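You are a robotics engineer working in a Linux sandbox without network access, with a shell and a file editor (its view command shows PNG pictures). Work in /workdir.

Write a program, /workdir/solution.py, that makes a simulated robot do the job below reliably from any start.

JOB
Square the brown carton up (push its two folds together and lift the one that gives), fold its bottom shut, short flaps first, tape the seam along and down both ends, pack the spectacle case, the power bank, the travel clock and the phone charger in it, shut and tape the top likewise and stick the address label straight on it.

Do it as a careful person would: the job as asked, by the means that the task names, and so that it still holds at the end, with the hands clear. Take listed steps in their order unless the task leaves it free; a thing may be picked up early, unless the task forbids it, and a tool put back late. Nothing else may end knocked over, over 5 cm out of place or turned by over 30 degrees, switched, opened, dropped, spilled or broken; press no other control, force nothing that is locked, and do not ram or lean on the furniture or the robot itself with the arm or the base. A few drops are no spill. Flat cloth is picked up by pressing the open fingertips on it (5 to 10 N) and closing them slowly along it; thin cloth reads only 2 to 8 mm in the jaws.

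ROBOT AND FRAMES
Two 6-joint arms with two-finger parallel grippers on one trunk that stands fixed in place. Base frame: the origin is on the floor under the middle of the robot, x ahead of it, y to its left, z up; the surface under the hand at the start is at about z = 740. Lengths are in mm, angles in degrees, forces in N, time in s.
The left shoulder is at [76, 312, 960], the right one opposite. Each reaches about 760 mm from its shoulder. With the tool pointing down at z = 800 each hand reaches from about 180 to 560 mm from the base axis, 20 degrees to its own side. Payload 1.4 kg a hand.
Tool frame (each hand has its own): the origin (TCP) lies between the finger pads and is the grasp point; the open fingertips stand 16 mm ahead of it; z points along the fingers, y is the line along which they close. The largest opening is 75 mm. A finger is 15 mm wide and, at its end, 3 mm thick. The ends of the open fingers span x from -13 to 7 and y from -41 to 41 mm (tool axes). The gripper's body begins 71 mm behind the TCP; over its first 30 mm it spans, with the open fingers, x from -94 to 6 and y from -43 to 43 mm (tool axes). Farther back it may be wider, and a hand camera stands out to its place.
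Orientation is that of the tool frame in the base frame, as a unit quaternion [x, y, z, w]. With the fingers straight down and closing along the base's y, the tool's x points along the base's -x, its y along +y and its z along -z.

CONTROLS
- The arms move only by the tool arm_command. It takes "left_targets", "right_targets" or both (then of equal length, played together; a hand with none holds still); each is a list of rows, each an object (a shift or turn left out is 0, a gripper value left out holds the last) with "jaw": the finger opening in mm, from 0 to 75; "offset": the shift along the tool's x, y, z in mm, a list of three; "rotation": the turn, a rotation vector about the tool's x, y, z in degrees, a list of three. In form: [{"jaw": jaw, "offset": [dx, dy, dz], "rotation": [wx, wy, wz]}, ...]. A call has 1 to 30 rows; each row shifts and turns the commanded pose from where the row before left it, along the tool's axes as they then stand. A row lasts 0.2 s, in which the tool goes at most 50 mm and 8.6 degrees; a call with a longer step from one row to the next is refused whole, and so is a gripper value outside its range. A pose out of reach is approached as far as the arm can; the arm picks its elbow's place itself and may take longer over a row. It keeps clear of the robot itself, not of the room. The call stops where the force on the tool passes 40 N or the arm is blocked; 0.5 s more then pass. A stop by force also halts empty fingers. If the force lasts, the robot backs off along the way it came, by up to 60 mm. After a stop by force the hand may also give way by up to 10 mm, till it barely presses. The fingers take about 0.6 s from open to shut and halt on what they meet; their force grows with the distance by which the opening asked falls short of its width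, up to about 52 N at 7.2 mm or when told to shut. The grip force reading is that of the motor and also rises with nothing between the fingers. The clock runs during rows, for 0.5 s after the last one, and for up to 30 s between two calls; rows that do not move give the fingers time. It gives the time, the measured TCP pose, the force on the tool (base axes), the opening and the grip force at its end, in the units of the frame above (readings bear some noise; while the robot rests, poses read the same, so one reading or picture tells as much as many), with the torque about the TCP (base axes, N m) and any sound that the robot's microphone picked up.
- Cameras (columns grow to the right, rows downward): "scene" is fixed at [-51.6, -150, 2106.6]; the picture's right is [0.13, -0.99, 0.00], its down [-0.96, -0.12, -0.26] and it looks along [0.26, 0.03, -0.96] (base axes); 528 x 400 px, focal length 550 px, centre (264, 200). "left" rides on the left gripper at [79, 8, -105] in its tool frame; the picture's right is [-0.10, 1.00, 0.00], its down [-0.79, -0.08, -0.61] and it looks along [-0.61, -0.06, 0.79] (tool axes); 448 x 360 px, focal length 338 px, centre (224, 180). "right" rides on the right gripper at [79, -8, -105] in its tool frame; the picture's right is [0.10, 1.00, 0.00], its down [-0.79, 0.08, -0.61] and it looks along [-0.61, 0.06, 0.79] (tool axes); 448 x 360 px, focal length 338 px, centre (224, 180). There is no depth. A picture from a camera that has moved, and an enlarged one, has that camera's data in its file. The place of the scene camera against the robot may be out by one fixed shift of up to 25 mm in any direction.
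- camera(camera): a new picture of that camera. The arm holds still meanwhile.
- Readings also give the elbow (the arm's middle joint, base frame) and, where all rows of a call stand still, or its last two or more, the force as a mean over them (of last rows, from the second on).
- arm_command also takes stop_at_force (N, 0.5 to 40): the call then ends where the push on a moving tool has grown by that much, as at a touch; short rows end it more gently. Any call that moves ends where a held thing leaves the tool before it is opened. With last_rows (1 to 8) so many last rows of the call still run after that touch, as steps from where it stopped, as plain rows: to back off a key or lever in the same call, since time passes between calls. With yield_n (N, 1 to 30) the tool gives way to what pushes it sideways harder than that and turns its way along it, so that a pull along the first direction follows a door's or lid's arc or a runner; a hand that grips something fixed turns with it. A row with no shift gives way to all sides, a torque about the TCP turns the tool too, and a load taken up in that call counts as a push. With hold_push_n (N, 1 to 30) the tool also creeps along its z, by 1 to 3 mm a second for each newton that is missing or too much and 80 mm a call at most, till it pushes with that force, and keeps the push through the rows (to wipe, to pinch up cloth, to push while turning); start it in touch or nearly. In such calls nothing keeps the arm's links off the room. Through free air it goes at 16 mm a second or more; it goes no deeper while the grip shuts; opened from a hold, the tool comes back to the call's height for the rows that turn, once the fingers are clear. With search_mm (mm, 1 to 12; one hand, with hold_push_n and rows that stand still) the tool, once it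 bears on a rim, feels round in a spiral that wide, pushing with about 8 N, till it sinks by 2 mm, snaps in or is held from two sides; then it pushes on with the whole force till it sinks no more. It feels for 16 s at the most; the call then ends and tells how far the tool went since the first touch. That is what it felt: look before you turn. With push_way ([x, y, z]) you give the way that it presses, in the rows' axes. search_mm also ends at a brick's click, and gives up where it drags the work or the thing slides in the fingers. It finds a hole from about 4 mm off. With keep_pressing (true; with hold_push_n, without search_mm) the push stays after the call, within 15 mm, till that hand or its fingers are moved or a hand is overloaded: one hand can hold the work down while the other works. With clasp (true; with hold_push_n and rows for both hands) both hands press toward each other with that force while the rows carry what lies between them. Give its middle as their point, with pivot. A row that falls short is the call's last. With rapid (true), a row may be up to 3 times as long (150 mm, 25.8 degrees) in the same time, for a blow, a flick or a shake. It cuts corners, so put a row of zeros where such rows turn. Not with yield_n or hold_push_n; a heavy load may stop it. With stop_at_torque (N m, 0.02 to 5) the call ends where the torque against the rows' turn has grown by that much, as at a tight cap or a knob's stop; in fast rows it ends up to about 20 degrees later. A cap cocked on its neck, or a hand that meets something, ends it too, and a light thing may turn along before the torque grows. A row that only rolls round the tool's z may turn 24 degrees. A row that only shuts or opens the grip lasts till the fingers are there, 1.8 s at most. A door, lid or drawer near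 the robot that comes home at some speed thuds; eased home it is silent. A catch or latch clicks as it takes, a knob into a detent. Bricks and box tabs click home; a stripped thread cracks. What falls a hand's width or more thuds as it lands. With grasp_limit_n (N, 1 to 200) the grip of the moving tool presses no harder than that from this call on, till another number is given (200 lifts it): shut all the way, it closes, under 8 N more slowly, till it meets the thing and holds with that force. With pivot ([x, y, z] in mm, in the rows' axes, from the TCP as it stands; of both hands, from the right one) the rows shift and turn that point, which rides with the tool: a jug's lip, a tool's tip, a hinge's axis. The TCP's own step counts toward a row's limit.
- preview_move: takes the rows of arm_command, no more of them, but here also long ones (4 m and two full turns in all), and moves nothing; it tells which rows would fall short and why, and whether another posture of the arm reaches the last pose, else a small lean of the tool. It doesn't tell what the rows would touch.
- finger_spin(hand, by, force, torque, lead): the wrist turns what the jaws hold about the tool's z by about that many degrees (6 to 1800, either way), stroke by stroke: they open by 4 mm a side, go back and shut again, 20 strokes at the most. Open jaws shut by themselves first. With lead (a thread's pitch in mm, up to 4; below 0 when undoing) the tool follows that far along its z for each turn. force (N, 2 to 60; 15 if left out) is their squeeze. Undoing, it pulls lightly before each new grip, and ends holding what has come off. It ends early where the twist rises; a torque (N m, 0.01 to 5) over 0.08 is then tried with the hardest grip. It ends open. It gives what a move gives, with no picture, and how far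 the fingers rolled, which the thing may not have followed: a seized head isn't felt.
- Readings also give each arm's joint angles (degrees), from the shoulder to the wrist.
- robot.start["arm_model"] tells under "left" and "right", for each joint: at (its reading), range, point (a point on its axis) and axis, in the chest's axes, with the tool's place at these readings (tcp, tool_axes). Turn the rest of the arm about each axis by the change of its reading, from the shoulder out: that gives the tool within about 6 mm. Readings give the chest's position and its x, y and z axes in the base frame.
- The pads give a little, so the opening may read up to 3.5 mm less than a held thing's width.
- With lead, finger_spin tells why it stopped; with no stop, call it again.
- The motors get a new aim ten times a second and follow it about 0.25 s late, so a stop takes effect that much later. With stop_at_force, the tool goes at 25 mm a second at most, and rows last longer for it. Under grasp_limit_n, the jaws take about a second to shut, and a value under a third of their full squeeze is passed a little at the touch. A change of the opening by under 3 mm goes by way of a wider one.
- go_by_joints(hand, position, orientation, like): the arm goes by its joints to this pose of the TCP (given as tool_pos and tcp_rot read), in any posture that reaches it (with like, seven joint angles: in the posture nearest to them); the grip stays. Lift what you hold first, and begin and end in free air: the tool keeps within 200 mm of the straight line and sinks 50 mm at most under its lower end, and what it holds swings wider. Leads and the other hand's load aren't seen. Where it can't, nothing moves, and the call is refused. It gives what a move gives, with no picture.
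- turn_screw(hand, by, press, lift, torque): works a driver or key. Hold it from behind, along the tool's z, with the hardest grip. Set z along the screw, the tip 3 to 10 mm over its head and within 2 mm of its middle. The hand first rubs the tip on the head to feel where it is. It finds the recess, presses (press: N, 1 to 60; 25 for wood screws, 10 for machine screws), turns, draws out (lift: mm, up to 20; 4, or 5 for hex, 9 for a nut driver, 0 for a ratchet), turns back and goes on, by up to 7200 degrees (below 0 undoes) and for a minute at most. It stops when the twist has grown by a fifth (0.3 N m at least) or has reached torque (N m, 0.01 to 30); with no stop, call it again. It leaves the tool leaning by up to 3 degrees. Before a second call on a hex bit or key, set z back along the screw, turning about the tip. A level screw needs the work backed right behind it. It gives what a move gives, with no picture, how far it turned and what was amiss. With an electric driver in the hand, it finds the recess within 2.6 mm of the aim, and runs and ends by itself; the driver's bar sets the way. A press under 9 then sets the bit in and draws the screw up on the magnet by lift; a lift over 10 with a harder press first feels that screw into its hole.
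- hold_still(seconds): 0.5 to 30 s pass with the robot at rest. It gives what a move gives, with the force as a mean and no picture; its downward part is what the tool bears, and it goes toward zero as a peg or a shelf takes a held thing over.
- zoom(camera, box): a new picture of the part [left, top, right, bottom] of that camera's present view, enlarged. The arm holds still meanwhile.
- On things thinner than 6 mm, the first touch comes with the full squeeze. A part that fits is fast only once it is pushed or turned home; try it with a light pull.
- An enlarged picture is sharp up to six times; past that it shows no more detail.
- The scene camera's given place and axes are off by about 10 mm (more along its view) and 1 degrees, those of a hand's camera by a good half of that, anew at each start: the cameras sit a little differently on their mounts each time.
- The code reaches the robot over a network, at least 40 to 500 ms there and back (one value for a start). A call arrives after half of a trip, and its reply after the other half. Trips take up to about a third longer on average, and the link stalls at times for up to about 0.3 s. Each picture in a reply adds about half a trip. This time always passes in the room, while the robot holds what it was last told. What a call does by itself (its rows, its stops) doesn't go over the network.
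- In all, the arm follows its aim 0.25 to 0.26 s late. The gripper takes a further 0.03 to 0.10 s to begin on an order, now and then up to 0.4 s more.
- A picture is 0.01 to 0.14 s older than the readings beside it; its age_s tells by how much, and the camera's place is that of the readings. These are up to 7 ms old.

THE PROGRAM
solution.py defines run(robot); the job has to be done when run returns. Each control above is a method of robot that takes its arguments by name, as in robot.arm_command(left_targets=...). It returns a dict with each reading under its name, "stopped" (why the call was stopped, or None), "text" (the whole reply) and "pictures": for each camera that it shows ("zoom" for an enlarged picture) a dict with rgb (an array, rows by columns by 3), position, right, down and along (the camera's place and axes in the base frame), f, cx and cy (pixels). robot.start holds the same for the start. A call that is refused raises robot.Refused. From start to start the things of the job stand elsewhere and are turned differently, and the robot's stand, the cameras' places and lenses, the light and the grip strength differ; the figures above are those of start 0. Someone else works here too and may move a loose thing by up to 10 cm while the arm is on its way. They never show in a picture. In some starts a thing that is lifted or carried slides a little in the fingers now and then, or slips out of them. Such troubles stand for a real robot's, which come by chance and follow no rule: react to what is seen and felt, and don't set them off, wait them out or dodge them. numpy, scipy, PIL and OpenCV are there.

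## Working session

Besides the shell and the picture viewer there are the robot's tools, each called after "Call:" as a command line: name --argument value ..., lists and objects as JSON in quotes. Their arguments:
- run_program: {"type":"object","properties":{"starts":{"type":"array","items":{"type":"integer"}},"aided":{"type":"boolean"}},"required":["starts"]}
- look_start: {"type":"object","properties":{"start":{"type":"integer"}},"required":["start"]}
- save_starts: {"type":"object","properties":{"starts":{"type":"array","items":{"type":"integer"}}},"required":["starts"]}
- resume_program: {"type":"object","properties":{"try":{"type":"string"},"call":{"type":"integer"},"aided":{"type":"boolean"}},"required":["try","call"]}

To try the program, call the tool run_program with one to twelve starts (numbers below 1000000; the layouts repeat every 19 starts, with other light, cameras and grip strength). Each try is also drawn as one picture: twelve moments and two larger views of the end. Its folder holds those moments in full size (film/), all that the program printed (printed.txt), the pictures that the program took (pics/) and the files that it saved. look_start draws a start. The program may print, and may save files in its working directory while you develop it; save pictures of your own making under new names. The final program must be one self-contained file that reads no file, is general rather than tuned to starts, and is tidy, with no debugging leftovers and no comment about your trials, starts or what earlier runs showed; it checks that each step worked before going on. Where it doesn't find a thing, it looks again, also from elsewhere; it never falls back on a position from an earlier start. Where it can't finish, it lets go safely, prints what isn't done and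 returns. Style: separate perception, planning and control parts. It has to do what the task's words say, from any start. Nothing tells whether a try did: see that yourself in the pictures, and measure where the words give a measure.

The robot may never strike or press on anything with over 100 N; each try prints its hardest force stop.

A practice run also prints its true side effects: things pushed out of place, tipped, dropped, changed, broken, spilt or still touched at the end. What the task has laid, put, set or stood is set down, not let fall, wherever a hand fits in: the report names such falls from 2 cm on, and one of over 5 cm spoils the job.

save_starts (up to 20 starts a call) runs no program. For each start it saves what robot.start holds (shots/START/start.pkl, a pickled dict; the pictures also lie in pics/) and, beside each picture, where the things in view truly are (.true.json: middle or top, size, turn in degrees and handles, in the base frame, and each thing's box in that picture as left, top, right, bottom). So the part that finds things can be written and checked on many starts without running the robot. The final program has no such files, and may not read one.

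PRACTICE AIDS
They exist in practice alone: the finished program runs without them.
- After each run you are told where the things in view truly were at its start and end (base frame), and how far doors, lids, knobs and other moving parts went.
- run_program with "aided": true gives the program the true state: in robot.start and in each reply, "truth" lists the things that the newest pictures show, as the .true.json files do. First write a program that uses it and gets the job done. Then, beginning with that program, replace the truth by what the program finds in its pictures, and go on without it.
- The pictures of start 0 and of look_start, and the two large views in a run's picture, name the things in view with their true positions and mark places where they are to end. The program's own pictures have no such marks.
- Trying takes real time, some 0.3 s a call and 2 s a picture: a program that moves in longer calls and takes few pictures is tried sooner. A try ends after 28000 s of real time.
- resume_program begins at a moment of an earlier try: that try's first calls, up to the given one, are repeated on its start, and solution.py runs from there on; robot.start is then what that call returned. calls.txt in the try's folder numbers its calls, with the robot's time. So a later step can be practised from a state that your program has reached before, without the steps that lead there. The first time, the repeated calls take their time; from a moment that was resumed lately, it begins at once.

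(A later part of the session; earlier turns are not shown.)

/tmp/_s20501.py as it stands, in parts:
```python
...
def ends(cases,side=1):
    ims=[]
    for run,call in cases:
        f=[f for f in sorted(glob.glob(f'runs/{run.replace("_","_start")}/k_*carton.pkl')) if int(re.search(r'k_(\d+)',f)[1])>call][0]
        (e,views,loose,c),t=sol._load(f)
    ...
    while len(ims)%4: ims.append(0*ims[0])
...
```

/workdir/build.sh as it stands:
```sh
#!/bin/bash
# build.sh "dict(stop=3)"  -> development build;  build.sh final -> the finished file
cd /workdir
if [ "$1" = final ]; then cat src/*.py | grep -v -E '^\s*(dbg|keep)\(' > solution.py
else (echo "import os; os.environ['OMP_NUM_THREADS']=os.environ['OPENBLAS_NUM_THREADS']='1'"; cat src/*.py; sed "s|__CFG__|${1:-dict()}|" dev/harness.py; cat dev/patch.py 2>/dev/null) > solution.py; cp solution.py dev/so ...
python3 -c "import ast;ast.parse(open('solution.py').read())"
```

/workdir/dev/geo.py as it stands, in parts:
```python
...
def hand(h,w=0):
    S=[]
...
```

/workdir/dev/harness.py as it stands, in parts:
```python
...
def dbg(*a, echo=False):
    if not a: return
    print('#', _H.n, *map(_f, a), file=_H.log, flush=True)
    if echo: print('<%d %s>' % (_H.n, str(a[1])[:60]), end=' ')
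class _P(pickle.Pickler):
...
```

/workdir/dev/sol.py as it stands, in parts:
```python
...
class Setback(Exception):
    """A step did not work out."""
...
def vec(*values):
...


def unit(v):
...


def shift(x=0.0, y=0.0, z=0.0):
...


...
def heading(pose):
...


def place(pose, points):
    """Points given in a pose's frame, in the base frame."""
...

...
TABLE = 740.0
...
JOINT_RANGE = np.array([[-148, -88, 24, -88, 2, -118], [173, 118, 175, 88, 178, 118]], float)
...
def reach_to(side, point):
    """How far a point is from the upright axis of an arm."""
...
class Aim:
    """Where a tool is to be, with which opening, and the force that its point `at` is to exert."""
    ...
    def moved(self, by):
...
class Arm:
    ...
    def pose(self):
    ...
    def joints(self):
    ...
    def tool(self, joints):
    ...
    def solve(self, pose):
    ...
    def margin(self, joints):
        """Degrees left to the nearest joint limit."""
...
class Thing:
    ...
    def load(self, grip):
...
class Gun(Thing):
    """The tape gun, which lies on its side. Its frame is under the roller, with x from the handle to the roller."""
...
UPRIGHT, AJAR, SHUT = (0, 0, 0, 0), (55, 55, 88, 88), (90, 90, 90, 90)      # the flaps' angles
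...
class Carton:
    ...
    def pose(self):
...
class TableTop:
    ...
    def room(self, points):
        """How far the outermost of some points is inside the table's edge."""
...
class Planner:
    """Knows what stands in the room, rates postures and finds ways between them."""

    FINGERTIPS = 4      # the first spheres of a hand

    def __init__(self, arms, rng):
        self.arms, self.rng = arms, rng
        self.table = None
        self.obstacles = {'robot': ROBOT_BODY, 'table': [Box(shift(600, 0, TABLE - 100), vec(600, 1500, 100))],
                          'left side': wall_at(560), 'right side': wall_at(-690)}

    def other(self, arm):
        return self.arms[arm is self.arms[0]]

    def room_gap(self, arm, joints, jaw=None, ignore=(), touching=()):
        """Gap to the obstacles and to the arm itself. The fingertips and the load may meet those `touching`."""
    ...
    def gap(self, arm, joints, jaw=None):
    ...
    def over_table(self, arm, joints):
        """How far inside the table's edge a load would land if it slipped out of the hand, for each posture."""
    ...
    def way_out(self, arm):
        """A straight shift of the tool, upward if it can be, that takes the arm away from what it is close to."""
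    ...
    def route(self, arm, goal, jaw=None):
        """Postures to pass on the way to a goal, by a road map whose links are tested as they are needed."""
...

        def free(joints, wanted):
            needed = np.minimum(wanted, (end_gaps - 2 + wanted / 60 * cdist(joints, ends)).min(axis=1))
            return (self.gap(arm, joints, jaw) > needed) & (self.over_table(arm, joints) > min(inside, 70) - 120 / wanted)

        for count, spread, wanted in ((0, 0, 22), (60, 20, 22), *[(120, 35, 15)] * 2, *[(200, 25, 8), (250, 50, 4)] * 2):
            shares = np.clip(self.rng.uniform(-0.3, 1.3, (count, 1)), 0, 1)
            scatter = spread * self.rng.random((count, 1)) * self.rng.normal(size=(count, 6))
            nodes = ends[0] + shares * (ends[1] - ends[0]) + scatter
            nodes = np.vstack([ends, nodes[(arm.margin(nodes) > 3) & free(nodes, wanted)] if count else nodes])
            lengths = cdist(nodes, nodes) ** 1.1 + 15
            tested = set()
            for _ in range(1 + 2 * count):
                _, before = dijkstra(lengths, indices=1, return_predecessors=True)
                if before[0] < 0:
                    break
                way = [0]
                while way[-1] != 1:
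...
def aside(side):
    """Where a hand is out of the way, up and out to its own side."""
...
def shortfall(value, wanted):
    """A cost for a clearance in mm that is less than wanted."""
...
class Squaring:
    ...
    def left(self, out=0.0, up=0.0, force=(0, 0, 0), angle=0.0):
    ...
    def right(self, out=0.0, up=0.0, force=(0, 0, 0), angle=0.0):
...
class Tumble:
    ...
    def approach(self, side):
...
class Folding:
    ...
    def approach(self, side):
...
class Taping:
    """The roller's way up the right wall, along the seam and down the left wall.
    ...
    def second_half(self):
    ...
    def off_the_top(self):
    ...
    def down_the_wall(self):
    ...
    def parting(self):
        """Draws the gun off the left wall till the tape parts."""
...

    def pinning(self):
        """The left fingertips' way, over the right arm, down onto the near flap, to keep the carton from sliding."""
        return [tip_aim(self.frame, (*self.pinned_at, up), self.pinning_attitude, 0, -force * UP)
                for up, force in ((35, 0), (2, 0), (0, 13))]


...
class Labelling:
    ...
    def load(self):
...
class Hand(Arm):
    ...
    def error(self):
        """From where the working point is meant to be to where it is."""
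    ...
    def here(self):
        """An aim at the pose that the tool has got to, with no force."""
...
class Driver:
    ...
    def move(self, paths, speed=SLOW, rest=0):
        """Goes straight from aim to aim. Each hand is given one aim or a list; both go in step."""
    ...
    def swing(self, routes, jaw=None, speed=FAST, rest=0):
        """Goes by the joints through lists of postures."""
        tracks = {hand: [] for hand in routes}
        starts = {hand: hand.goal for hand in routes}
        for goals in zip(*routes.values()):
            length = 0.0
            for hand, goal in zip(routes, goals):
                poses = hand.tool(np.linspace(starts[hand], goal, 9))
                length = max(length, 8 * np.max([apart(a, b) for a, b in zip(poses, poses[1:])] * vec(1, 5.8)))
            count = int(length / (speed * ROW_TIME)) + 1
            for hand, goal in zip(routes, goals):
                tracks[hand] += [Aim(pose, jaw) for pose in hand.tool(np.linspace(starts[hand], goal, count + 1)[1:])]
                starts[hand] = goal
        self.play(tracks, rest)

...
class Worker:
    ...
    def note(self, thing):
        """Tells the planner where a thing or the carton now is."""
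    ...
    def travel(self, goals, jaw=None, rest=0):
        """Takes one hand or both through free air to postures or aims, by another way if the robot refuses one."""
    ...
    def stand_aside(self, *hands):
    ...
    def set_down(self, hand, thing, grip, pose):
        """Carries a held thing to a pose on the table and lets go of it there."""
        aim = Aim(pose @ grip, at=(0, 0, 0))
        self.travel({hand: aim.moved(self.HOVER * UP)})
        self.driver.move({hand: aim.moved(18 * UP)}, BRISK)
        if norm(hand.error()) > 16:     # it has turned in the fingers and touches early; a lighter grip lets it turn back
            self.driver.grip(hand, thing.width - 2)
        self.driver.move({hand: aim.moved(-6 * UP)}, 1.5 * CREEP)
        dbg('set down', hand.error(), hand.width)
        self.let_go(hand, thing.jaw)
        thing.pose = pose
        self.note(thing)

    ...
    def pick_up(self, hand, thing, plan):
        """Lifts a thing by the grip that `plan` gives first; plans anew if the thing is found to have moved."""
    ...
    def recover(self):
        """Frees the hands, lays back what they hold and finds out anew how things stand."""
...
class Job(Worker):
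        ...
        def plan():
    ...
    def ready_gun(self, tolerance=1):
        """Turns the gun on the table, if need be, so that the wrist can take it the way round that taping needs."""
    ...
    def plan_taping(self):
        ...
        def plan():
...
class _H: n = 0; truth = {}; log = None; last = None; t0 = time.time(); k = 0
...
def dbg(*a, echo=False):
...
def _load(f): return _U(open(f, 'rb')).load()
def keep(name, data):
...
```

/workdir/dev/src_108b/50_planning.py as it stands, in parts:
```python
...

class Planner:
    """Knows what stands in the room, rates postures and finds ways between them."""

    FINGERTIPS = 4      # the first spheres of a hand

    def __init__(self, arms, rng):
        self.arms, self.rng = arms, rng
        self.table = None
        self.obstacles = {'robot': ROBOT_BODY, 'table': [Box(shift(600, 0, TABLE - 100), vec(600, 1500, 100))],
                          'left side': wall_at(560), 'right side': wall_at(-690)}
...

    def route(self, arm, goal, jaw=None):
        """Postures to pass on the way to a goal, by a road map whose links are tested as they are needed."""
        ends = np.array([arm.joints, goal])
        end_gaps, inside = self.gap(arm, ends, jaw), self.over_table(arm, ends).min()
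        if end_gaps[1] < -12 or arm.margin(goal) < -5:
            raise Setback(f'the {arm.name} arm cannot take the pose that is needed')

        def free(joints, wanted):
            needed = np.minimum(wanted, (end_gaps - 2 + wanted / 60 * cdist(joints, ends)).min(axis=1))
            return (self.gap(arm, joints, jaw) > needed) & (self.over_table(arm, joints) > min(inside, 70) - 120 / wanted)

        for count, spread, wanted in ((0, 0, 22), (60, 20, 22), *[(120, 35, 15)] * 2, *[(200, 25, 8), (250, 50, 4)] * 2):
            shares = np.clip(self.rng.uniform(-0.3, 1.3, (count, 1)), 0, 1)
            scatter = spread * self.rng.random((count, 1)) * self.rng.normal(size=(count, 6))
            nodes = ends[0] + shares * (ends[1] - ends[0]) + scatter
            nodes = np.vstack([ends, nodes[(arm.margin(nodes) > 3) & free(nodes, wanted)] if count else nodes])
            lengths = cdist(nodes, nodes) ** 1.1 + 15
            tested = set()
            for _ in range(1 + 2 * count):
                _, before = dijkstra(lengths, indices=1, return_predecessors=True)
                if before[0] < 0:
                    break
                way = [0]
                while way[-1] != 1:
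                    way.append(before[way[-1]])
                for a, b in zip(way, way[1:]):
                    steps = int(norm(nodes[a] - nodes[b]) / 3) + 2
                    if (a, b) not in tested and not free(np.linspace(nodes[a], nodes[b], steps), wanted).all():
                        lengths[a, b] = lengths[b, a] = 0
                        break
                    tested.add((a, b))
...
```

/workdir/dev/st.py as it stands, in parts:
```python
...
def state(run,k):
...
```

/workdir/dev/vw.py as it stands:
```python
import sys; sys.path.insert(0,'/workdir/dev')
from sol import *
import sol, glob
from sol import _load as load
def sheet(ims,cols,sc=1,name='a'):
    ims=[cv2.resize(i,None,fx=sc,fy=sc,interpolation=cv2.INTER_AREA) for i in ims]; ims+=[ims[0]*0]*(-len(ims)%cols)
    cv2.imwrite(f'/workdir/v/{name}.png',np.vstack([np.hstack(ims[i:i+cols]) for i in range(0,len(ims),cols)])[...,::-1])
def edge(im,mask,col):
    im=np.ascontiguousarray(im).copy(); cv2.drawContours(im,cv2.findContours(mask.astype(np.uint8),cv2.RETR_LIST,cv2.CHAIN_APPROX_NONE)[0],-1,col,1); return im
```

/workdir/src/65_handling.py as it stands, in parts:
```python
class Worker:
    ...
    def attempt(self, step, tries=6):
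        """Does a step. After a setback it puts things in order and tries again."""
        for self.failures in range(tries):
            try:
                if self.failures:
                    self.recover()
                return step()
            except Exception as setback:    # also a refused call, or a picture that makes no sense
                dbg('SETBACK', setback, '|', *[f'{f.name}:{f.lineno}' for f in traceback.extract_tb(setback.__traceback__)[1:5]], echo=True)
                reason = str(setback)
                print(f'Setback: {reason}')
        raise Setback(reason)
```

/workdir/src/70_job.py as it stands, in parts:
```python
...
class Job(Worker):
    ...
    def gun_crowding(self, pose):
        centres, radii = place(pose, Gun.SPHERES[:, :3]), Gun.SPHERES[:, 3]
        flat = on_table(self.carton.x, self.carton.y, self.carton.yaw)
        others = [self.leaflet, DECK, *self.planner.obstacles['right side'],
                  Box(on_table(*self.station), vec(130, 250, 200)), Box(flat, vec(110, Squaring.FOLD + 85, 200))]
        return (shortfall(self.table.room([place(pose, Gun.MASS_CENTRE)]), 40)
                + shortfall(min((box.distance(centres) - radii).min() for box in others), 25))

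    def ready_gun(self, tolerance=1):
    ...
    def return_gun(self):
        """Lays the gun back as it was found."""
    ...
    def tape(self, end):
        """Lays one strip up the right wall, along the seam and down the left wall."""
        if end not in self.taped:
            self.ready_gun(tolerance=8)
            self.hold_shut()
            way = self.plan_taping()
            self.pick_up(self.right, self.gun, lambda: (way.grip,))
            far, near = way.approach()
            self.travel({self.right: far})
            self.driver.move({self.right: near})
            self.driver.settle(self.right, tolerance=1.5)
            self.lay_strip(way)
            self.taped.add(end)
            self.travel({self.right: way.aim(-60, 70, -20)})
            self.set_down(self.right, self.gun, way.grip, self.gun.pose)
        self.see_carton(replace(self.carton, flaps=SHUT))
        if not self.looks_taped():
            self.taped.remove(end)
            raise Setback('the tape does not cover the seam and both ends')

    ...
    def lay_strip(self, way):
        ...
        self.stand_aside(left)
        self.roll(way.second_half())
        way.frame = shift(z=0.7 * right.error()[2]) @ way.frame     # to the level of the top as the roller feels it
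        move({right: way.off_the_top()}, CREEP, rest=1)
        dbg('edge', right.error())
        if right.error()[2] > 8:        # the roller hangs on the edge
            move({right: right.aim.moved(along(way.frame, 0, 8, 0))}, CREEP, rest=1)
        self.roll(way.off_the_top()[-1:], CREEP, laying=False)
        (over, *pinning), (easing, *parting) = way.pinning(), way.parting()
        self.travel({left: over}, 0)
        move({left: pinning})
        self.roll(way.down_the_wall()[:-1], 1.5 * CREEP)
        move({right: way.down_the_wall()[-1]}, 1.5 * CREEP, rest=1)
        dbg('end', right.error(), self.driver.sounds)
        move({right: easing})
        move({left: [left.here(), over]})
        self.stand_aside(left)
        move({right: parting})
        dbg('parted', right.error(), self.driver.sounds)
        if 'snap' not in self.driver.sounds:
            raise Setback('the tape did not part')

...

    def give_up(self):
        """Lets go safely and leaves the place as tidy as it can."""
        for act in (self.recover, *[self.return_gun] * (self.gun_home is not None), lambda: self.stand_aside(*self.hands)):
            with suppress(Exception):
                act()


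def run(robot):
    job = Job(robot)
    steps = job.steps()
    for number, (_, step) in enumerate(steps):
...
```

View /workdir/runs/109_start110/film.png

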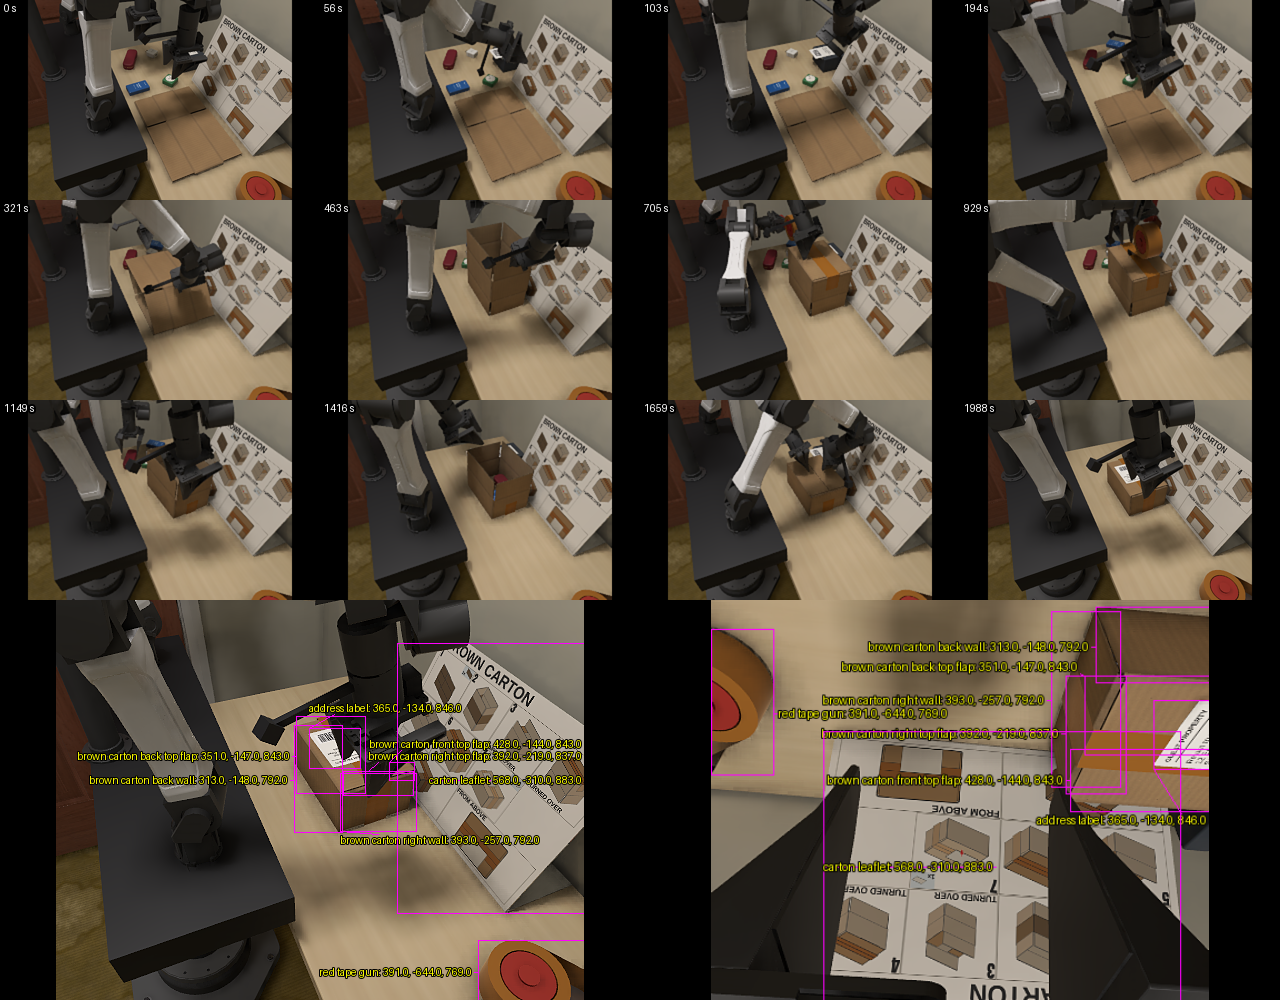

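```bash
cd /workdir; sed -n '262,302p' runs/109_start110/calls.txt | awk '{d=$2-p; p=$2; printf "%s %.1f %s; ", $1,d,substr($4,1,1)}'; echo; grep -n "taping\|STEP 8\|STEP 9" runs/108_start72/log.txt | cut -c1-250; cat > dev/wayout.py <<'EOF'
import time
job=sol._load('runs/108_start72/state_8.pkl')[0]; sol._H.log=open('/dev/null','w')
P=job.planner; R=job.right; L=job.left
job.note(replace(job.carton,flaps=SHUT)); print(job.carton, job.station)
sol._H.log=sys.stdout
way=job.plan_taping()
P.obstacles.pop('tape gun'); R.load=job.gun.load(way.grip); R.width=24
def put(h,aim):
    q=h.solve(aim.pose); h.effort=np.zeros(6); h.read=q-h.offsets
    for _ in range(4): h.read=h.read+q-h.joints
put(L,aside(1)); L.width=0
goal=R.solve(shift(z=70)@job.gun.pose@way.grip)
for k,aim in enumerate([way.second_half()[0],way.off_the_top()[-1],way.down_the_wall()[-1],*way.parting()]):
    put(R,aim)
    for _ in range(3):
        if P.gap(R,R.joints)<18: put(R,Aim(R.pose).moved(P.way_out(R)))
    res=[]
    for t in range(3):
        t0=time.time()
        try: res.append((len(P.route(R,goal,24)),round(time.time()-t0,1)))
        except Setback as e: res.append(('X',round(time.time()-t0,1)))
    print(k,R.pose[:3,3],R.joints,'%.0f'%P.gap(R,R.joints),'%.0f'%P.over_table(R,R.joints[None])[0],res)
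EOF
dev/py < dev/wayout.py
```

```text
262 651.8 a; 263 2.6 a; 264 2.7 a; 265 3.3 a; 266 1.1 a; 267 1.2 a; 268 1.1 a; 269 4.7 a; 270 3.6 a; 271 3.9 a; 272 5.4 a; 273 6.9 a; 274 1.2 a; 275 1.3 a; 276 5.4 a; 277 2.9 a; 278 2.7 a; 279 1.7 a; 280 1.4 a; 281 1.2 a; 282 1.1 a; 283 1.1 a; 284 1.1 a; 285 3.2 a; 286 2.9 a; 287 1.2 g; 288 5.0 a; 289 1.2 g; 290 11.6 a; 291 1.1 a; 292 1.1 a; 293 13.5 a; 294 1.1 a; 295 1.1 a; 296 14.7 a; 297 1.3 a; 298 1.2 a; 299 23.3 a; 300 6.9 a; 301 6.9 a; 302 6.9 a; 
268:# 228 STEP 8 taping the bottom
298:# 248 taping {tilt=5.4 last_lean=87.1 drift=4.5 x=-52.5 y=-9.1 yaw=-93.3 pitch=-37.4 roll=32.6} 5.6 
364:# 301 STEP 9 laying the carton down
719:# 578 STEP 17 taping the top
733:# 586 taping {tilt=9.4 last_lean=82.1 drift=9.9 x=-53.0 y=-17.6 yaw=-89.9 pitch=-37.2 roll=56.3} 17.8 r3*J5=175 G0r5s-17=15 Garms3=9
Carton(x=np.float64(389.5084586670035), y=np.float64(-146.0710545890485), yaw=np.float64(-3.365529045832188), corner=np.float64(92.20255735746935), flaps=(90, 90, 90, 90), lying=False, other_end_shut=False) (388, -144, 1.5)
# 0 taping {tilt=4.6 last_lean=87.5 drift=5.7 x=-54.4 y=21.6 yaw=-78.5 pitch=-26.1 roll=3.3} 4.1 r3*J5=173
0 [ 413.4   77.2 1141.7] [ 66.6  30.2  73.8  -4.1 163.3 -42.8] 41 147 [(5, 4.1), (3, 1.9), (4, 2.9)]
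1 [416.7 198.7 998.3] [ 71.3  78.   30.  -17.8 169.2 -89.6] 32 101 [('X', 13.7), (3, 13.7), ('X', 12.9)]
2 [398.6 201.9 951.9] [ 73.   80.7  35.  -25.6 171.  -89.6] 28 95 [(3, 7.9), ('X', 15.2), ('X', 19.0)]
3 [387.4 207.4 938.2] [ 74.2  83.9  31.6 -25.4 172.1 -89.6] 33 88 [('X', 14.2), ('X', 15.0), ('X', 11.4)]
4 [ 429.3  181.8 1038.6] [ 69.4  65.7  36.5  -2.9 166.7 -53.2] 48 120 [(3, 18.0), (4, 2.7), (3, 18.1)]
5 [ 425.7  133.1 1030.6] [ 67.5  45.9  70.9 -14.7 163.6 -30.6] 29 134 [(3, 11.9), (4, 1.4), (5, 12.9)]
6 [ 424.9  119.6 1056.5] [ 66.4  37.   77.3 -11.2 161.   -9.8] 31 135 [(4, 9.0), (3, 9.2), (4, 10.0)]
7 [ 424.4  110.4 1060.9] [ 65.6  32.6  82.8 -12.5 159.5  -0.1] 45 136 [(4, 11.4), (3, 4.3), (3, 1.5)]
```

```bash
cd /workdir; python3 - <<'EOF'
import sys; sys.path.insert(0,'dev'); from ed import *
rep("""        self.table = None
        self.obstacles =""","""        self.table = None
        self.waymarks = {arm: [] for arm in arms}      # postures that are known to lead through narrow places
        self.obstacles =""")
rep("""            nodes = ends[0] + shares * (ends[1] - ends[0]) + scatter
""","""            nodes = np.vstack([ends[0] + shares * (ends[1] - ends[0]) + scatter, *self.waymarks[arm]])
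""")
rep("""            self.pick_up(self.right, self.gun, lambda: (way.grip,))
            far, near = way.approach()
""","""            far, near = way.approach()
            self.planner.waymarks[self.right] = [self.right.solve(aim.pose) for aim in (*way.parting(), way.overhead(), far)]
            self.pick_up(self.right, self.gun, lambda: (way.grip,))
""")
rep("""            self.taped.add(end)
            self.travel({self.right: way.aim(-60, 70, -20)})
""","""            self.taped.add(end)
            self.part_strip(way)
            self.travel({self.right: way.overhead()})
""")
rep("""        (over, *pinning), (easing, *parting) = way.pinning(), way.parting()
""","""        over, *pinning = way.pinning()
""")
rep("""        move({right: easing})
        move({left: [left.here(), over]})
        self.stand_aside(left)
        move({right: parting})
        dbg('parted', right.error(), self.driver.sounds)
""","""
    def part_strip(self, way):
        easing, *parting = way.parting()
        with suppress(FellShort):
            self.driver.move({self.right: easing})
            self.driver.move({self.left: [self.left.here(), way.pinning()[0]]})
        self.stand_aside(self.left)
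        self.driver.move({self.right: parting})
        dbg('parted', self.right.error(), self.driver.sounds)
""")
rep('''    def pinning(self):
''','''    def overhead(self):
        return self.aim(-60, 70, -20)

    def pinning(self):
''')
rep('''        """Carries a held thing to a pose on the table and lets go of it there."""
''','''        """Carries a held thing to a pose on the table, or as near as the arm reaches, and lets go of it there."""
        inward = unit(vec(60, 300 * hand.side, TABLE) - pose[:3, 3])
        pose = max((shift(*by * inward) @ pose for by in (0, 6, 12, 24)),
                   key=lambda pose: min(hand.margin(hand.solve(shift(z=self.HOVER) @ pose @ grip)), 0))
''')
rep("""                tracks[hand] += [Aim(pose, jaw) for pose in hand.tool(np.linspace(starts[hand], goal, count + 1)[1:])]
""","""                tracks[hand] += [Aim(pose, None if hand.load else jaw)
                                 for pose in hand.tool(np.linspace(starts[hand], goal, count + 1)[1:])]
""")
rep("""        return (shortfall(self.table.room([place(pose, Gun.MASS_CENTRE)]), 40)
""","""        return (shortfall(self.table.room([place(pose, Gun.MASS_CENTRE)]), 40)
                + max(reach_to(-1, (pose @ Taping.GRIP)[:, 3]) - 495, 0) ** 2 / 100
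""")
fn('give_up','''    def give_up(self):
        """Lets go safely and leaves the place as tidy as it can."""
        with suppress(Exception):
            self.recover()
        if self.gun_home is not None and not self.right.load:
            with suppress(Exception):
                self.return_gun()
        with suppress(Exception):
            self.stand_aside(*self.hands)
''')
EOF
tail -32 src/70_job.py; ./build.sh "dict()"; sed -i 's/^put(L,aside(1))/P.waymarks={L:[],R:[R.solve(a.pose) for a in (*way.parting(),way.overhead(),way.approach()[0])]}; put(L,aside(1))/' dev/wayout.py; dev/py < dev/wayout.py
```

```text
        return [('calibrating', self.calibrate), ('finding the things', self.survey), ('making room', self.make_room),
                ('laying the tape gun ready', self.ready_gun), ('squaring the carton up', self.square_up),
                ('standing it up', lambda: self.tumble(lying=False)), *shutting('bottom'),
                ('laying the carton down', lambda: self.tumble(lying=True, other_end_shut=True, flaps=UPRIGHT)),
                ('standing it on its bottom', lambda: self.tumble(lying=False)),
                *[(f'packing the {item.name}', lambda item=item: self.pack(item)) for item in self.items],
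                *shutting('top'), ('taking the label', self.take_label), ('sticking the label on', self.lay_label),
                ('laying the tape gun back', self.return_gun), ('checking the label', self.check_label),
                ('taking the hands clear', lambda: self.stand_aside(*self.hands))]

    def give_up(self):
        """Lets go safely and leaves the place as tidy as it can."""
        with suppress(Exception):
            self.recover()
        if self.gun_home is not None and not self.right.load:
            with suppress(Exception):
                self.return_gun()
        with suppress(Exception):
            self.stand_aside(*self.hands)


def run(robot):
    job = Job(robot)
    steps = job.steps()
    for number, (_, step) in enumerate(steps):
        try:
            job.attempt(step)
        except Setback as setback:
            job.give_up()
            print(f'Stopped, as {setback}. Not done: ' + ', '.join(name for name, _ in steps[number:]) + '.')
            return
    print('The carton is packed, taped and labelled.')
Carton(x=np.float64(389.5084586670035), y=np.float64(-146.0710545890485), yaw=np.float64(-3.365529045832188), corner=np.float64(92.20255735746935), flaps=(90, 90, 90, 90), lying=False, other_end_shut=False) (388, -144, 1.5)
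# 0 taping {tilt=4.6 last_lean=87.5 drift=5.7 x=-54.4 y=21.6 yaw=-78.5 pitch=-26.1 roll=3.3} 4.1 r3*J5=173
0 [ 413.4   77.2 1141.7] [ 66.6  30.2  73.8  -4.1 163.3 -42.8] 41 147 [(4, 3.5), (4, 3.2), (4, 3.2)]
1 [416.2 195.3 999.4] [ 71.2  75.6  34.4 -20.  169.2 -89.6] 35 104 [(4, 12.7), ('X', 24.8), (4, 11.8)]
2 [407.  202.1 954.6] [ 72.2  82.1  31.5 -23.5 170.2 -89.6] 29 96 [(5, 10.1), (5, 4.2), (4, 9.6)]
3 [417.8 199.6 958.1] [ 71.2  82.4  30.  -22.4 169.2 -89.6] 27 100 [(4, 10.2), (4, 6.9), (4, 7.1)]
4 [ 434.6  182.4 1037.7] [ 68.9  67.1  34.2  -2.2 166.2 -53.5] 46 120 [(4, 11.2), (3, 12.1), (4, 1.9)]
5 [ 425.7  133.1 1030.6] [ 67.5  45.9  70.9 -14.7 163.6 -30.6] 29 134 [(5, 2.4), (3, 11.7), (3, 3.9)]
6 [ 424.9  119.6 1056.5] [ 66.4  37.   77.3 -11.2 161.   -9.8] 31 135 [(4, 1.1), (4, 0.6), (4, 0.9)]
7 [ 424.4  110.4 1060.9] [ 65.6  32.6  82.8 -12.5 159.5  -0.1] 45 136 [(4, 2.8), (4, 4.3), (3, 3.0)]
```

```bash
cd /workdir; cp src/50_planning.py /tmp/50_prm.py; python3 - <<'EOF'
import sys; sys.path.insert(0,'dev'); from ed import *
fn('route','''    def route(self, arm, goal, jaw=None):
        """Postures to pass on the way to a goal, with as much room as can be found."""
        ends = np.array([arm.joints, goal])
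        end_gaps, inside = self.gap(arm, ends, jaw), self.over_table(arm, ends).min()
        if end_gaps[1] < -12 or arm.margin(goal) < -5:
            raise Setback(f'the {arm.name} arm cannot take the pose that is needed')

        def free(joints, wanted):
            needed = np.minimum(wanted, (end_gaps - 2 + wanted / 60 * cdist(joints, ends)).min(axis=1))
            return (self.gap(arm, joints, jaw) > needed) & (self.over_table(arm, joints) > min(inside, 70) - 120 / wanted)

        def scattered(count, spread):
            shares = np.clip(self.rng.uniform(-0.3, 1.3, (count, 1)), 0, 1)
            scatter = spread * self.rng.random((count, 1)) * self.rng.normal(size=(count, 6))
            return np.clip(ends[0] + shares * (ends[1] - ends[0]) + scatter, *JOINT_RANGE + arm.offsets + [[4], [-4]])

        for search, count, spread, wanted in ((road_map, 0, 0, 22), (road_map, 60, 20, 22), (road_map, 120, 35, 15),
                                              (two_trees, 300, 40, 15), (two_trees, 400, 40, 8), (two_trees, 600, 50, 4)):
            way = search(ends, scattered(count, spread), lambda joints: free(joints, wanted))
            if way:
                return way
        raise Setback(f'the {arm.name} arm finds no free way')
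''')
rep('''class Planner:
''','''def between(start, end):
    return np.linspace(start, end, int(norm(end - start) / 3) + 2)


def road_map(ends, postures, free):
    """The shortest way from one end to the other by some of the postures. Links are tested as they are needed."""
    nodes = np.vstack([ends, postures[free(postures)]]) if len(postures) else ends
    lengths, tested = cdist(nodes, nodes) ** 1.1 + 15, set()
    for _ in range(1 + 2 * len(postures)):
        _, before = dijkstra(lengths, indices=1, return_predecessors=True)
        if before[0] < 0:
            break
        way = [0]
        while way[-1] != 1:
            way.append(before[way[-1]])
        for a, b in zip(way, way[1:]):
            if (a, b) not in tested and not free(between(nodes[a], nodes[b])).all():
                lengths[a, b] = lengths[b, a] = 0
                break
            tested.add((a, b))
        else:
            return list(nodes[way[1:]])
    return []


def two_trees(ends, postures, free):
    """A way through narrow places: from each end, free ways grow towards the postures till two of them meet."""
    def grow(ways, target):
        way = ways[cdist([target], [way[-1] for way in ways]).argmin()]
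        line = between(way[-1], target)[1:]
        count = np.r_[free(line), False].argmin()
        if count < min(len(line), 3):
            return way
        ways.append(way + [target if count == len(line) else line[int(0.7 * count) - 1]])
        return ways[-1]

    trees = [[ends[0]]], [[ends[1]]]
    for number, posture in enumerate(postures):
        one = grow(trees[number % 2], posture)
        other = grow(trees[1 - number % 2], one[-1])
        if np.allclose(one[-1], other[-1]):
            rest = other + one[::-1] if number % 2 else one + other[::-1]
            way = rest[:1]
            while len(rest) > 1:
                rest = rest[max(n for n in range(1, len(rest)) if n == 1 or free(between(rest[0], rest[n])).all()):]
                way.append(rest[0])
            return way[1:]
    return []


class Planner:
''')
EOF
./build.sh "dict()"; sed -i 's/try: res.append.*/try: w=P.route(R,goal,24); res.append((len(w),round(norm(np.diff([R.joints]+w,axis=0),axis=1).sum()),round(min(P.gap(R,between(a,b),24).min() for a,b in zip([R.joints]+w,w))),round(time.time()-t0,1)))/' dev/wayout.py; dev/py < dev/wayout.py
```

```text
Carton(x=np.float64(389.5084586670035), y=np.float64(-146.0710545890485), yaw=np.float64(-3.365529045832188), corner=np.float64(92.20255735746935), flaps=(90, 90, 90, 90), lying=False, other_end_shut=False) (388, -144, 1.5)
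# 0 taping {tilt=4.6 last_lean=87.5 drift=5.7 x=-54.4 y=21.6 yaw=-78.5 pitch=-26.1 roll=3.3} 4.1 r3*J5=173
0 [ 413.4   77.2 1141.7] [ 66.6  30.2  73.8  -4.1 163.3 -42.8] 41 147 [(4, 284, 18, 2.9), (4, 302, 9, 8.0), (3, 269, 32, 2.3)]
1 [402.  201.2 992.8] [ 72.7  76.8  33.6 -20.2 170.6 -89.6] 34 96 [(4, 391, 18, 5.7), (3, 423, 15, 9.2), (4, 345, 20, 10.6)]
2 [400.9 199.4 954.1] [ 72.7  79.5  37.  -26.4 170.7 -89.6] 26 98 [(4, 376, 26, 2.8), (3, 363, 18, 11.4), (4, 353, 19, 13.8)]
3 [411.6 202.3 955.6] [ 71.8  83.2  29.1 -22.1 169.8 -89.6] 29 97 [(3, 347, 29, 16.5), (4, 349, 9, 10.1), ('X', 20.9)]
4 [ 422.2  177.3 1041.2] [ 69.9  62.4  42.2  -5.  167.2 -52.8] 44 123 [(3, 346, 9, 8.4), (3, 487, 24, 15.7), (5, 370, 38, 4.5)]
5 [ 425.7  133.1 1030.6] [ 67.5  45.9  70.9 -14.7 163.6 -30.6] 29 134 [(4, 327, 16, 14.8), (3, 301, 21, 12.3), (4, 362, 21, 3.4)]
6 [ 424.9  119.6 1056.5] [ 66.4  37.   77.3 -11.2 161.   -9.8] 31 135 [(4, 345, 31, 7.8), (5, 270, 31, 1.8), (4, 272, 16, 2.4)]
7 [ 424.4  110.4 1060.9] [ 65.6  32.6  82.8 -12.5 159.5  -0.1] 45 136 [(5, 338, 16, 2.2), (3, 297, 36, 5.0), (5, 312, 23, 2.3)]
```

```bash
cd /workdir; python3 - <<'EOF'
import sys; sys.path.insert(0,'dev'); from ed import *
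rep("""        self.waymarks = {arm: [] for arm in arms}      # postures that are known to lead through narrow places
""","")
rep("""            far, near = way.approach()
            self.planner.waymarks[self.right] = [self.right.solve(aim.pose) for aim in (*way.parting(), way.overhead(), far)]
            self.pick_up(self.right, self.gun, lambda: (way.grip,))
""","""            self.pick_up(self.right, self.gun, lambda: (way.grip,))
            far, near = way.approach()
""")
rep("""        for search, count, spread, wanted in ((road_map, 0, 0, 22), (road_map, 60, 20, 22), (road_map, 120, 35, 15),
                                              (two_trees, 300, 40, 15), (two_trees, 400, 40, 8), (two_trees, 600, 50, 4)):
""","""        for search, count, spread, wanted in self.SEARCHES:
""")
rep("""    FINGERTIPS = 4      # the first spheres of a hand
""","""    FINGERTIPS = 4      # the first spheres of a hand
    # The searches for a way, each with its number of postures, their spread and the gap to keep.
    SEARCHES = ((road_map, 0, 0, 22), (road_map, 60, 20, 22), *[(road_map, 120, 35, 15)] * 2, (two_trees, 400, 35, 15),
                (road_map, 200, 25, 8), (two_trees, 600, 30, 8), (two_trees, 1200, 40, 4))
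""")
EOF
./build.sh "dict()"; sed -i 's/^P.waymarks=.*; put(L/put(L/' dev/wayout.py; dev/py < dev/wayout.py; sed -n 1,60p dev/dryrun.py
```

```text
Carton(x=np.float64(389.5084586670035), y=np.float64(-146.0710545890485), yaw=np.float64(-3.365529045832188), corner=np.float64(92.20255735746935), flaps=(90, 90, 90, 90), lying=False, other_end_shut=False) (388, -144, 1.5)
# 0 taping {tilt=4.6 last_lean=87.5 drift=5.7 x=-54.4 y=21.6 yaw=-78.5 pitch=-26.1 roll=3.3} 4.1 r3*J5=173
0 [ 413.4   77.2 1141.7] [ 66.6  30.2  73.8  -4.1 163.3 -42.8] 41 147 [(4, 284, 18, 2.6), (4, 299, 22, 4.6), (3, 302, 22, 7.1)]
1 [407.8 202.1 994.6] [ 72.2  78.6  29.6 -18.  170.1 -89.6] 31 96 [(3, 372, 29, 29.4), (5, 353, 29, 28.3), (3, 324, 15, 2.1)]
2 [397.9 205.1 949.8] [ 73.1  82.8  31.2 -23.9 171.1 -89.6] 31 92 [(3, 372, 29, 2.1), (3, 368, 30, 21.3), (4, 395, 15, 28.5)]
3 [420.6 199.7 958.5] [ 70.9  83.2  28.5 -21.5 168.9 -89.6] 27 101 [(4, 400, 8, 21.9), (3, 328, 27, 1.3), (4, 359, 11, 24.9)]
4 [ 438.   169.  1044.1] [ 68.1  61.3  44.   -6.8 165.4 -54. ] 37 122 [(3, 317, 34, 7.3), (3, 370, 12, 22.2), (3, 291, 31, 7.9)]
5 [ 425.7  133.1 1030.6] [ 67.5  45.9  70.9 -14.7 163.6 -30.6] 29 134 [(3, 360, 27, 3.2), (4, 299, 20, 2.6), (4, 324, 25, 20.2)]
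6 [ 424.9  119.6 1056.5] [ 66.4  37.   77.3 -11.2 161.   -9.8] 31 135 [(4, 340, 25, 1.7), (3, 340, 31, 2.8), (3, 286, 28, 2.2)]
7 [ 424.4  110.4 1060.9] [ 65.6  32.6  82.8 -12.5 159.5  -0.1] 45 136 [(3, 260, 31, 1.5), (3, 284, 16, 1.6), (3, 294, 32, 1.6)]
# dryrun.py [-v] layouts : kinematic run with perfect perception
import sys; sys.path.insert(0,'/workdir/dev')
from vw import *
V='-v' in sys.argv
def truth(st):
    T={}
    for f in glob.glob(f'/workdir/shots/{st}/pics/*.true.json')+glob.glob(f'/workdir/shots/{st}/*.true.json'):
        d=json.load(open(f))
        for t in (d if isinstance(d,list) else d['things']): T[t['name']]=t
    return T
class R:
    Refused=KeyError
def dry(st):
    T=truth(st); r=R(); r.start=pickle.load(open(f'/workdir/shots/{st}/start.pkl','rb')); job=Job(r); d=job.driver; P=job.planner; out=[]; cur=['']
    def note(*a): out.append(f'{cur[0]}:'+' '.join(map(sol._f,a)))
    def dbg(*a,**k):
        if len(a)>2 and isinstance(a[-2],dict) and (V or a[-1]>4): note(*a)
        if a[0]=='shift plan' and (V or a[2].min()>4): note(*a)
    sol.dbg=dbg; sol.keep=lambda *a:0
    worst={}
    def play(tracks,rest=0):
        for aims in zip(*tracks.values()):
            for h,a in zip(tracks,aims):
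                h.command=h.command_for(a); h.read=h.goal-sag(h.side,h.goal,h.effort)
                if a.jaw is not None: h.width=h.jaw=a.jaw
            for h in tracks:
                o=P.other(h); q=h.goal+h.effort/STIFFNESS
                for k,v in (('lim',min(h.margin(q),h.margin(h.goal))),('arm',min(P.arm_gap(h,q,None,o.goal+o.effort/STIFFNESS),P.arm_gap(h,h.goal))),('body',P.room_gap(h,q,None,set(P.obstacles)-{'robot'}))):
                    if v<0: worst[cur[0],h.name[0],k]=min(worst.get((cur[0],h.name[0],k),0),v)
    d.play=play; d.get_in_step=lambda h:0; d.wait=lambda s:0; d.views=lambda h,**k:[None]; d.settle=lambda *a,**k:0
    def grip(h,o): h.width=o or want[0]; h.aim=replace(h.aim,jaw=None); want[0]=0; return h.width
    d.grip=grip; want=[0]
    def spot(th,*a,**k): want[0]=(th.width-1.5)*(th is not job.feeder); job.note(th); return True
    job.spot=spot
    def roll(aims,*a,**k): d.move({job.right:aims}); d.sounds[:]=['snap']
    job.roll=roll
    sol.find_carton=lambda e,*a,**k:(e,1); sol.taped_share=sol.seen_share=lambda *a:1; sol.find_thing=lambda t,*a,**k:(t.pose,1)
    if 'patch_dry' in globals(): patch_dry(job)
    c=T['brown carton inside']; yaw=c['yaw']+90; F=on_table(*c['top'][:2],yaw)@shift(45,0); job.note(Carton(*place(F,(0,-75,0))[:2],yaw))
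    for th in job.items+[job.feeder]:
        t=T.get(th.name) or dict(centre=(230,330),yaw=0); th.pose=on_table(*t['centre'][:2],t['yaw']+90); job.note(th)
    t=T.get('red tape gun'); job.gun.pose=(on_table(*t['centre'][:2],t['yaw']) if t else F@shift(38,-398)@rz(5))@shift(141.5,-51); job.note(job.gun); job.gun_home=job.gun.pose
    l=T['carton leaflet']['centre'] if 'carton leaflet' in T else (F[0,3]+230,F[1,3]-65); job.leaflet=Box(facing((l[0]-18,l[1],883),(-cos(21),0,sin(21)),(0,0,1)),vec(168,235,2))
    job.table=TableTop.__new__(TableTop); job.table.outline=np.array([[(x,y)] for x,y in ((l[0]-400,l[1]-540),(l[0],l[1]-540),(l[0],l[1]+580),(l[0]-400,l[1]+580))],np.float32)
    P.obstacles['leaflet']=[job.leaflet]; P.obstacles['unseen back']=[Box(shift(job.leaflet.pose[0,3]+210,0,1000),vec(100,1500,900))]
    P.table=job.table; job.lay_out(); t0=time.process_time()
    for k,(name,step) in list(enumerate(job.steps()))[2:int(os.environ.get('STOP',99))]:
        if str(k) in os.environ.get('SKIP','').split(','):
            if k in (8,18): job.note(replace(job.carton,flaps=(90,)*4))
            continue
        cur[0]=k
        try: step(); os.environ.get('REC') and job.recover()
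        except Setback as e:
            note('FAIL',e,[f.name for f in traceback.extract_tb(e.__traceback__)][1:],traceback.extract_tb(e.__traceback__)[1].lineno); break
    print(f'== {st} flat {F[0,3]:.0f},{F[1,3]:.0f}/{yaw:.0f} st {job.station[0]:.0f},{job.station[1]:.0f} feeder {job.feeder.pose[0,3]:.0f},{job.feeder.pose[1,3]:.0f}/{heading(job.feeder.pose):.0f} cpu {time.process_time()-t0:.0f}',' '.join(f'{a}{b}-{c}{v:.0f}' for (a,b,c),v in worst.items()))
    for o in out: print('   ',o[:230])
    sys.stdout.flush()
if os.path.exists('/workdir/dev/drypatch.py'): exec(open('/workdir/dev/drypatch.py').read())
for st in [a for a in sys.argv[1:] if a[0]!='-']: dry(int(st))
```

```bash
cd /workdir; (STOP=4 python3 dev/dryrun.py -v 3 12 13 2>&1 | grep -E "==|gun|FAIL|Error" > /tmp/d1 &  STOP=4 python3 dev/dryrun.py -v 15 10 5 2>&1 | grep -E "==|gun|FAIL|Error" > /tmp/d2; wait); cat /tmp/d1 /tmp/d2
```

```text
== 3 flat 485,-263/1 st 415,-122 feeder 683,41/-5 cpu 15 
    3:gun shift {tilt=-17.9 roll=-10.5 last_roll=0.9 x=-126.7 y=-27.1 turned=0.4} 69.1 r6J6=115 r4s31:ht side=-0 pen22.0
== 12 flat 490,-195/0 st 420,-122 feeder 660,70/0 cpu 5 
    3:gun shift {tilt=-7.3 roll=-2.8 last_roll=-0.0 x=-83.3 y=-41.4 turned=11.4} 9.0  pen1.7
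== 13 flat 465,-214/0 st 415,-122 feeder 608,130/19 cpu 8 
    3:gun shift {tilt=-3.1 roll=-4.0 last_roll=0.0 x=-76.2 y=-40.9 turned=7.7} 7.3  pen0.9
== 15 flat 340,-245/0 st 388,-146 feeder 510,20/0 cpu 15 
    3:gun shift {tilt=-0.0 roll=-0.0 last_roll=-0.0 x=-14.3 y=-42.0 turned=8.9} 0.9  pen0.0
== 10 flat 300,-230/2 st 400,-122 feeder 521,60/-4 cpu 8 
    3:gun shift {tilt=0.0 roll=-0.0 last_roll=-0.1 x=-0.3 y=-42.9 turned=18.7} 0.8  pen0.0
== 5 flat 418,-236/-15 st 415,-122 feeder 606,150/9 cpu 5 
    3:gun shift {tilt=-0.6 roll=0.1 last_roll=0.4 x=-15.4 y=-40.3 turned=20.4} 0.7  pen0.0
```

```bash
cd /workdir; grep -h "gun shift\|# [0-9]* table" runs/108_start60/log.txt runs/10[5-7]_start22/log.txt | cut -c1-200; dev/py <<'EOF'
for run in ('108_start60',):
    job=state(run,3)
    def pick(hand,thing,plan): 
        g,l,p=plan(); print('pose',p[:3,3],heading(p),'reach',reach_to(-1,(p@Taping.GRIP)[:,3])); raise KeyError
    job.pick_up=pick
    try: job.ready_gun()
    except KeyError: pass
EOF
```

```text
# 80 table [[ 320. -830.]] [[700. 340.]]
# 156 gun shift {tilt=0.3 roll=-15.1 last_roll=-9.4 x=-96.3 y=-69.5 turned=-17.8} 42.6 r6J6=111 r4s31:ht side=6 pen3.5
# 634 gun shift {tilt=-4.7 roll=-5.3 last_roll=-0.8 x=-10.2 y=22.6 turned=5.4} 1.1  pen0.0
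# 800 gun shift {tilt=-18.3 roll=-0.9 last_roll=-8.8} 10.8  pen0.0
# 78 table [[ 310. -830.]] [[700. 340.]]
# 144 gun shift {tilt=-20.6 roll=-12.4 last_roll=-4.5 x=-93.0 y=-73.4 turned=-18.1} 40.3 r6J6=111 r4s31:ht side=2 pen2.4
# 249 gun shift {tilt=-4.6 roll=-4.2 last_roll=-0.1 x=-3.5 y=31.1 turned=9.7} 0.8  pen0.0
# 698 gun shift {tilt=-16.3 roll=0.2 last_roll=-7.8} 7.2  pen0.0
# 0 gun shift {tilt=-18.0 roll=-8.4 last_roll=-3.5 x=-115.7 y=-71.4 turned=-19.6} 40.6 r6J6=111 pen4.9
pose [ 546.9 -727.8  740. ] 7.723008001362561 reach 512.9889998848898
```

```bash
cd /workdir; sed -i "s/^                print(f'Setback: {reason}')/                print(f'Setback: {reason}')/" src/65_handling.py; sed -i "s/    if echo: print('<%d %s>' % (_H.n, str(a\[1\])\[:60\]), end=' ')/    if echo: print('<%d>' % _H.n, end=' ')/" dev/harness.py; ./build.sh "dict()"; cp -r src dev/src_110; rm -rf states/*; df -h /workdir | tail -1
```

```text
/dev/vda        252G   12G   70G  15% /
```

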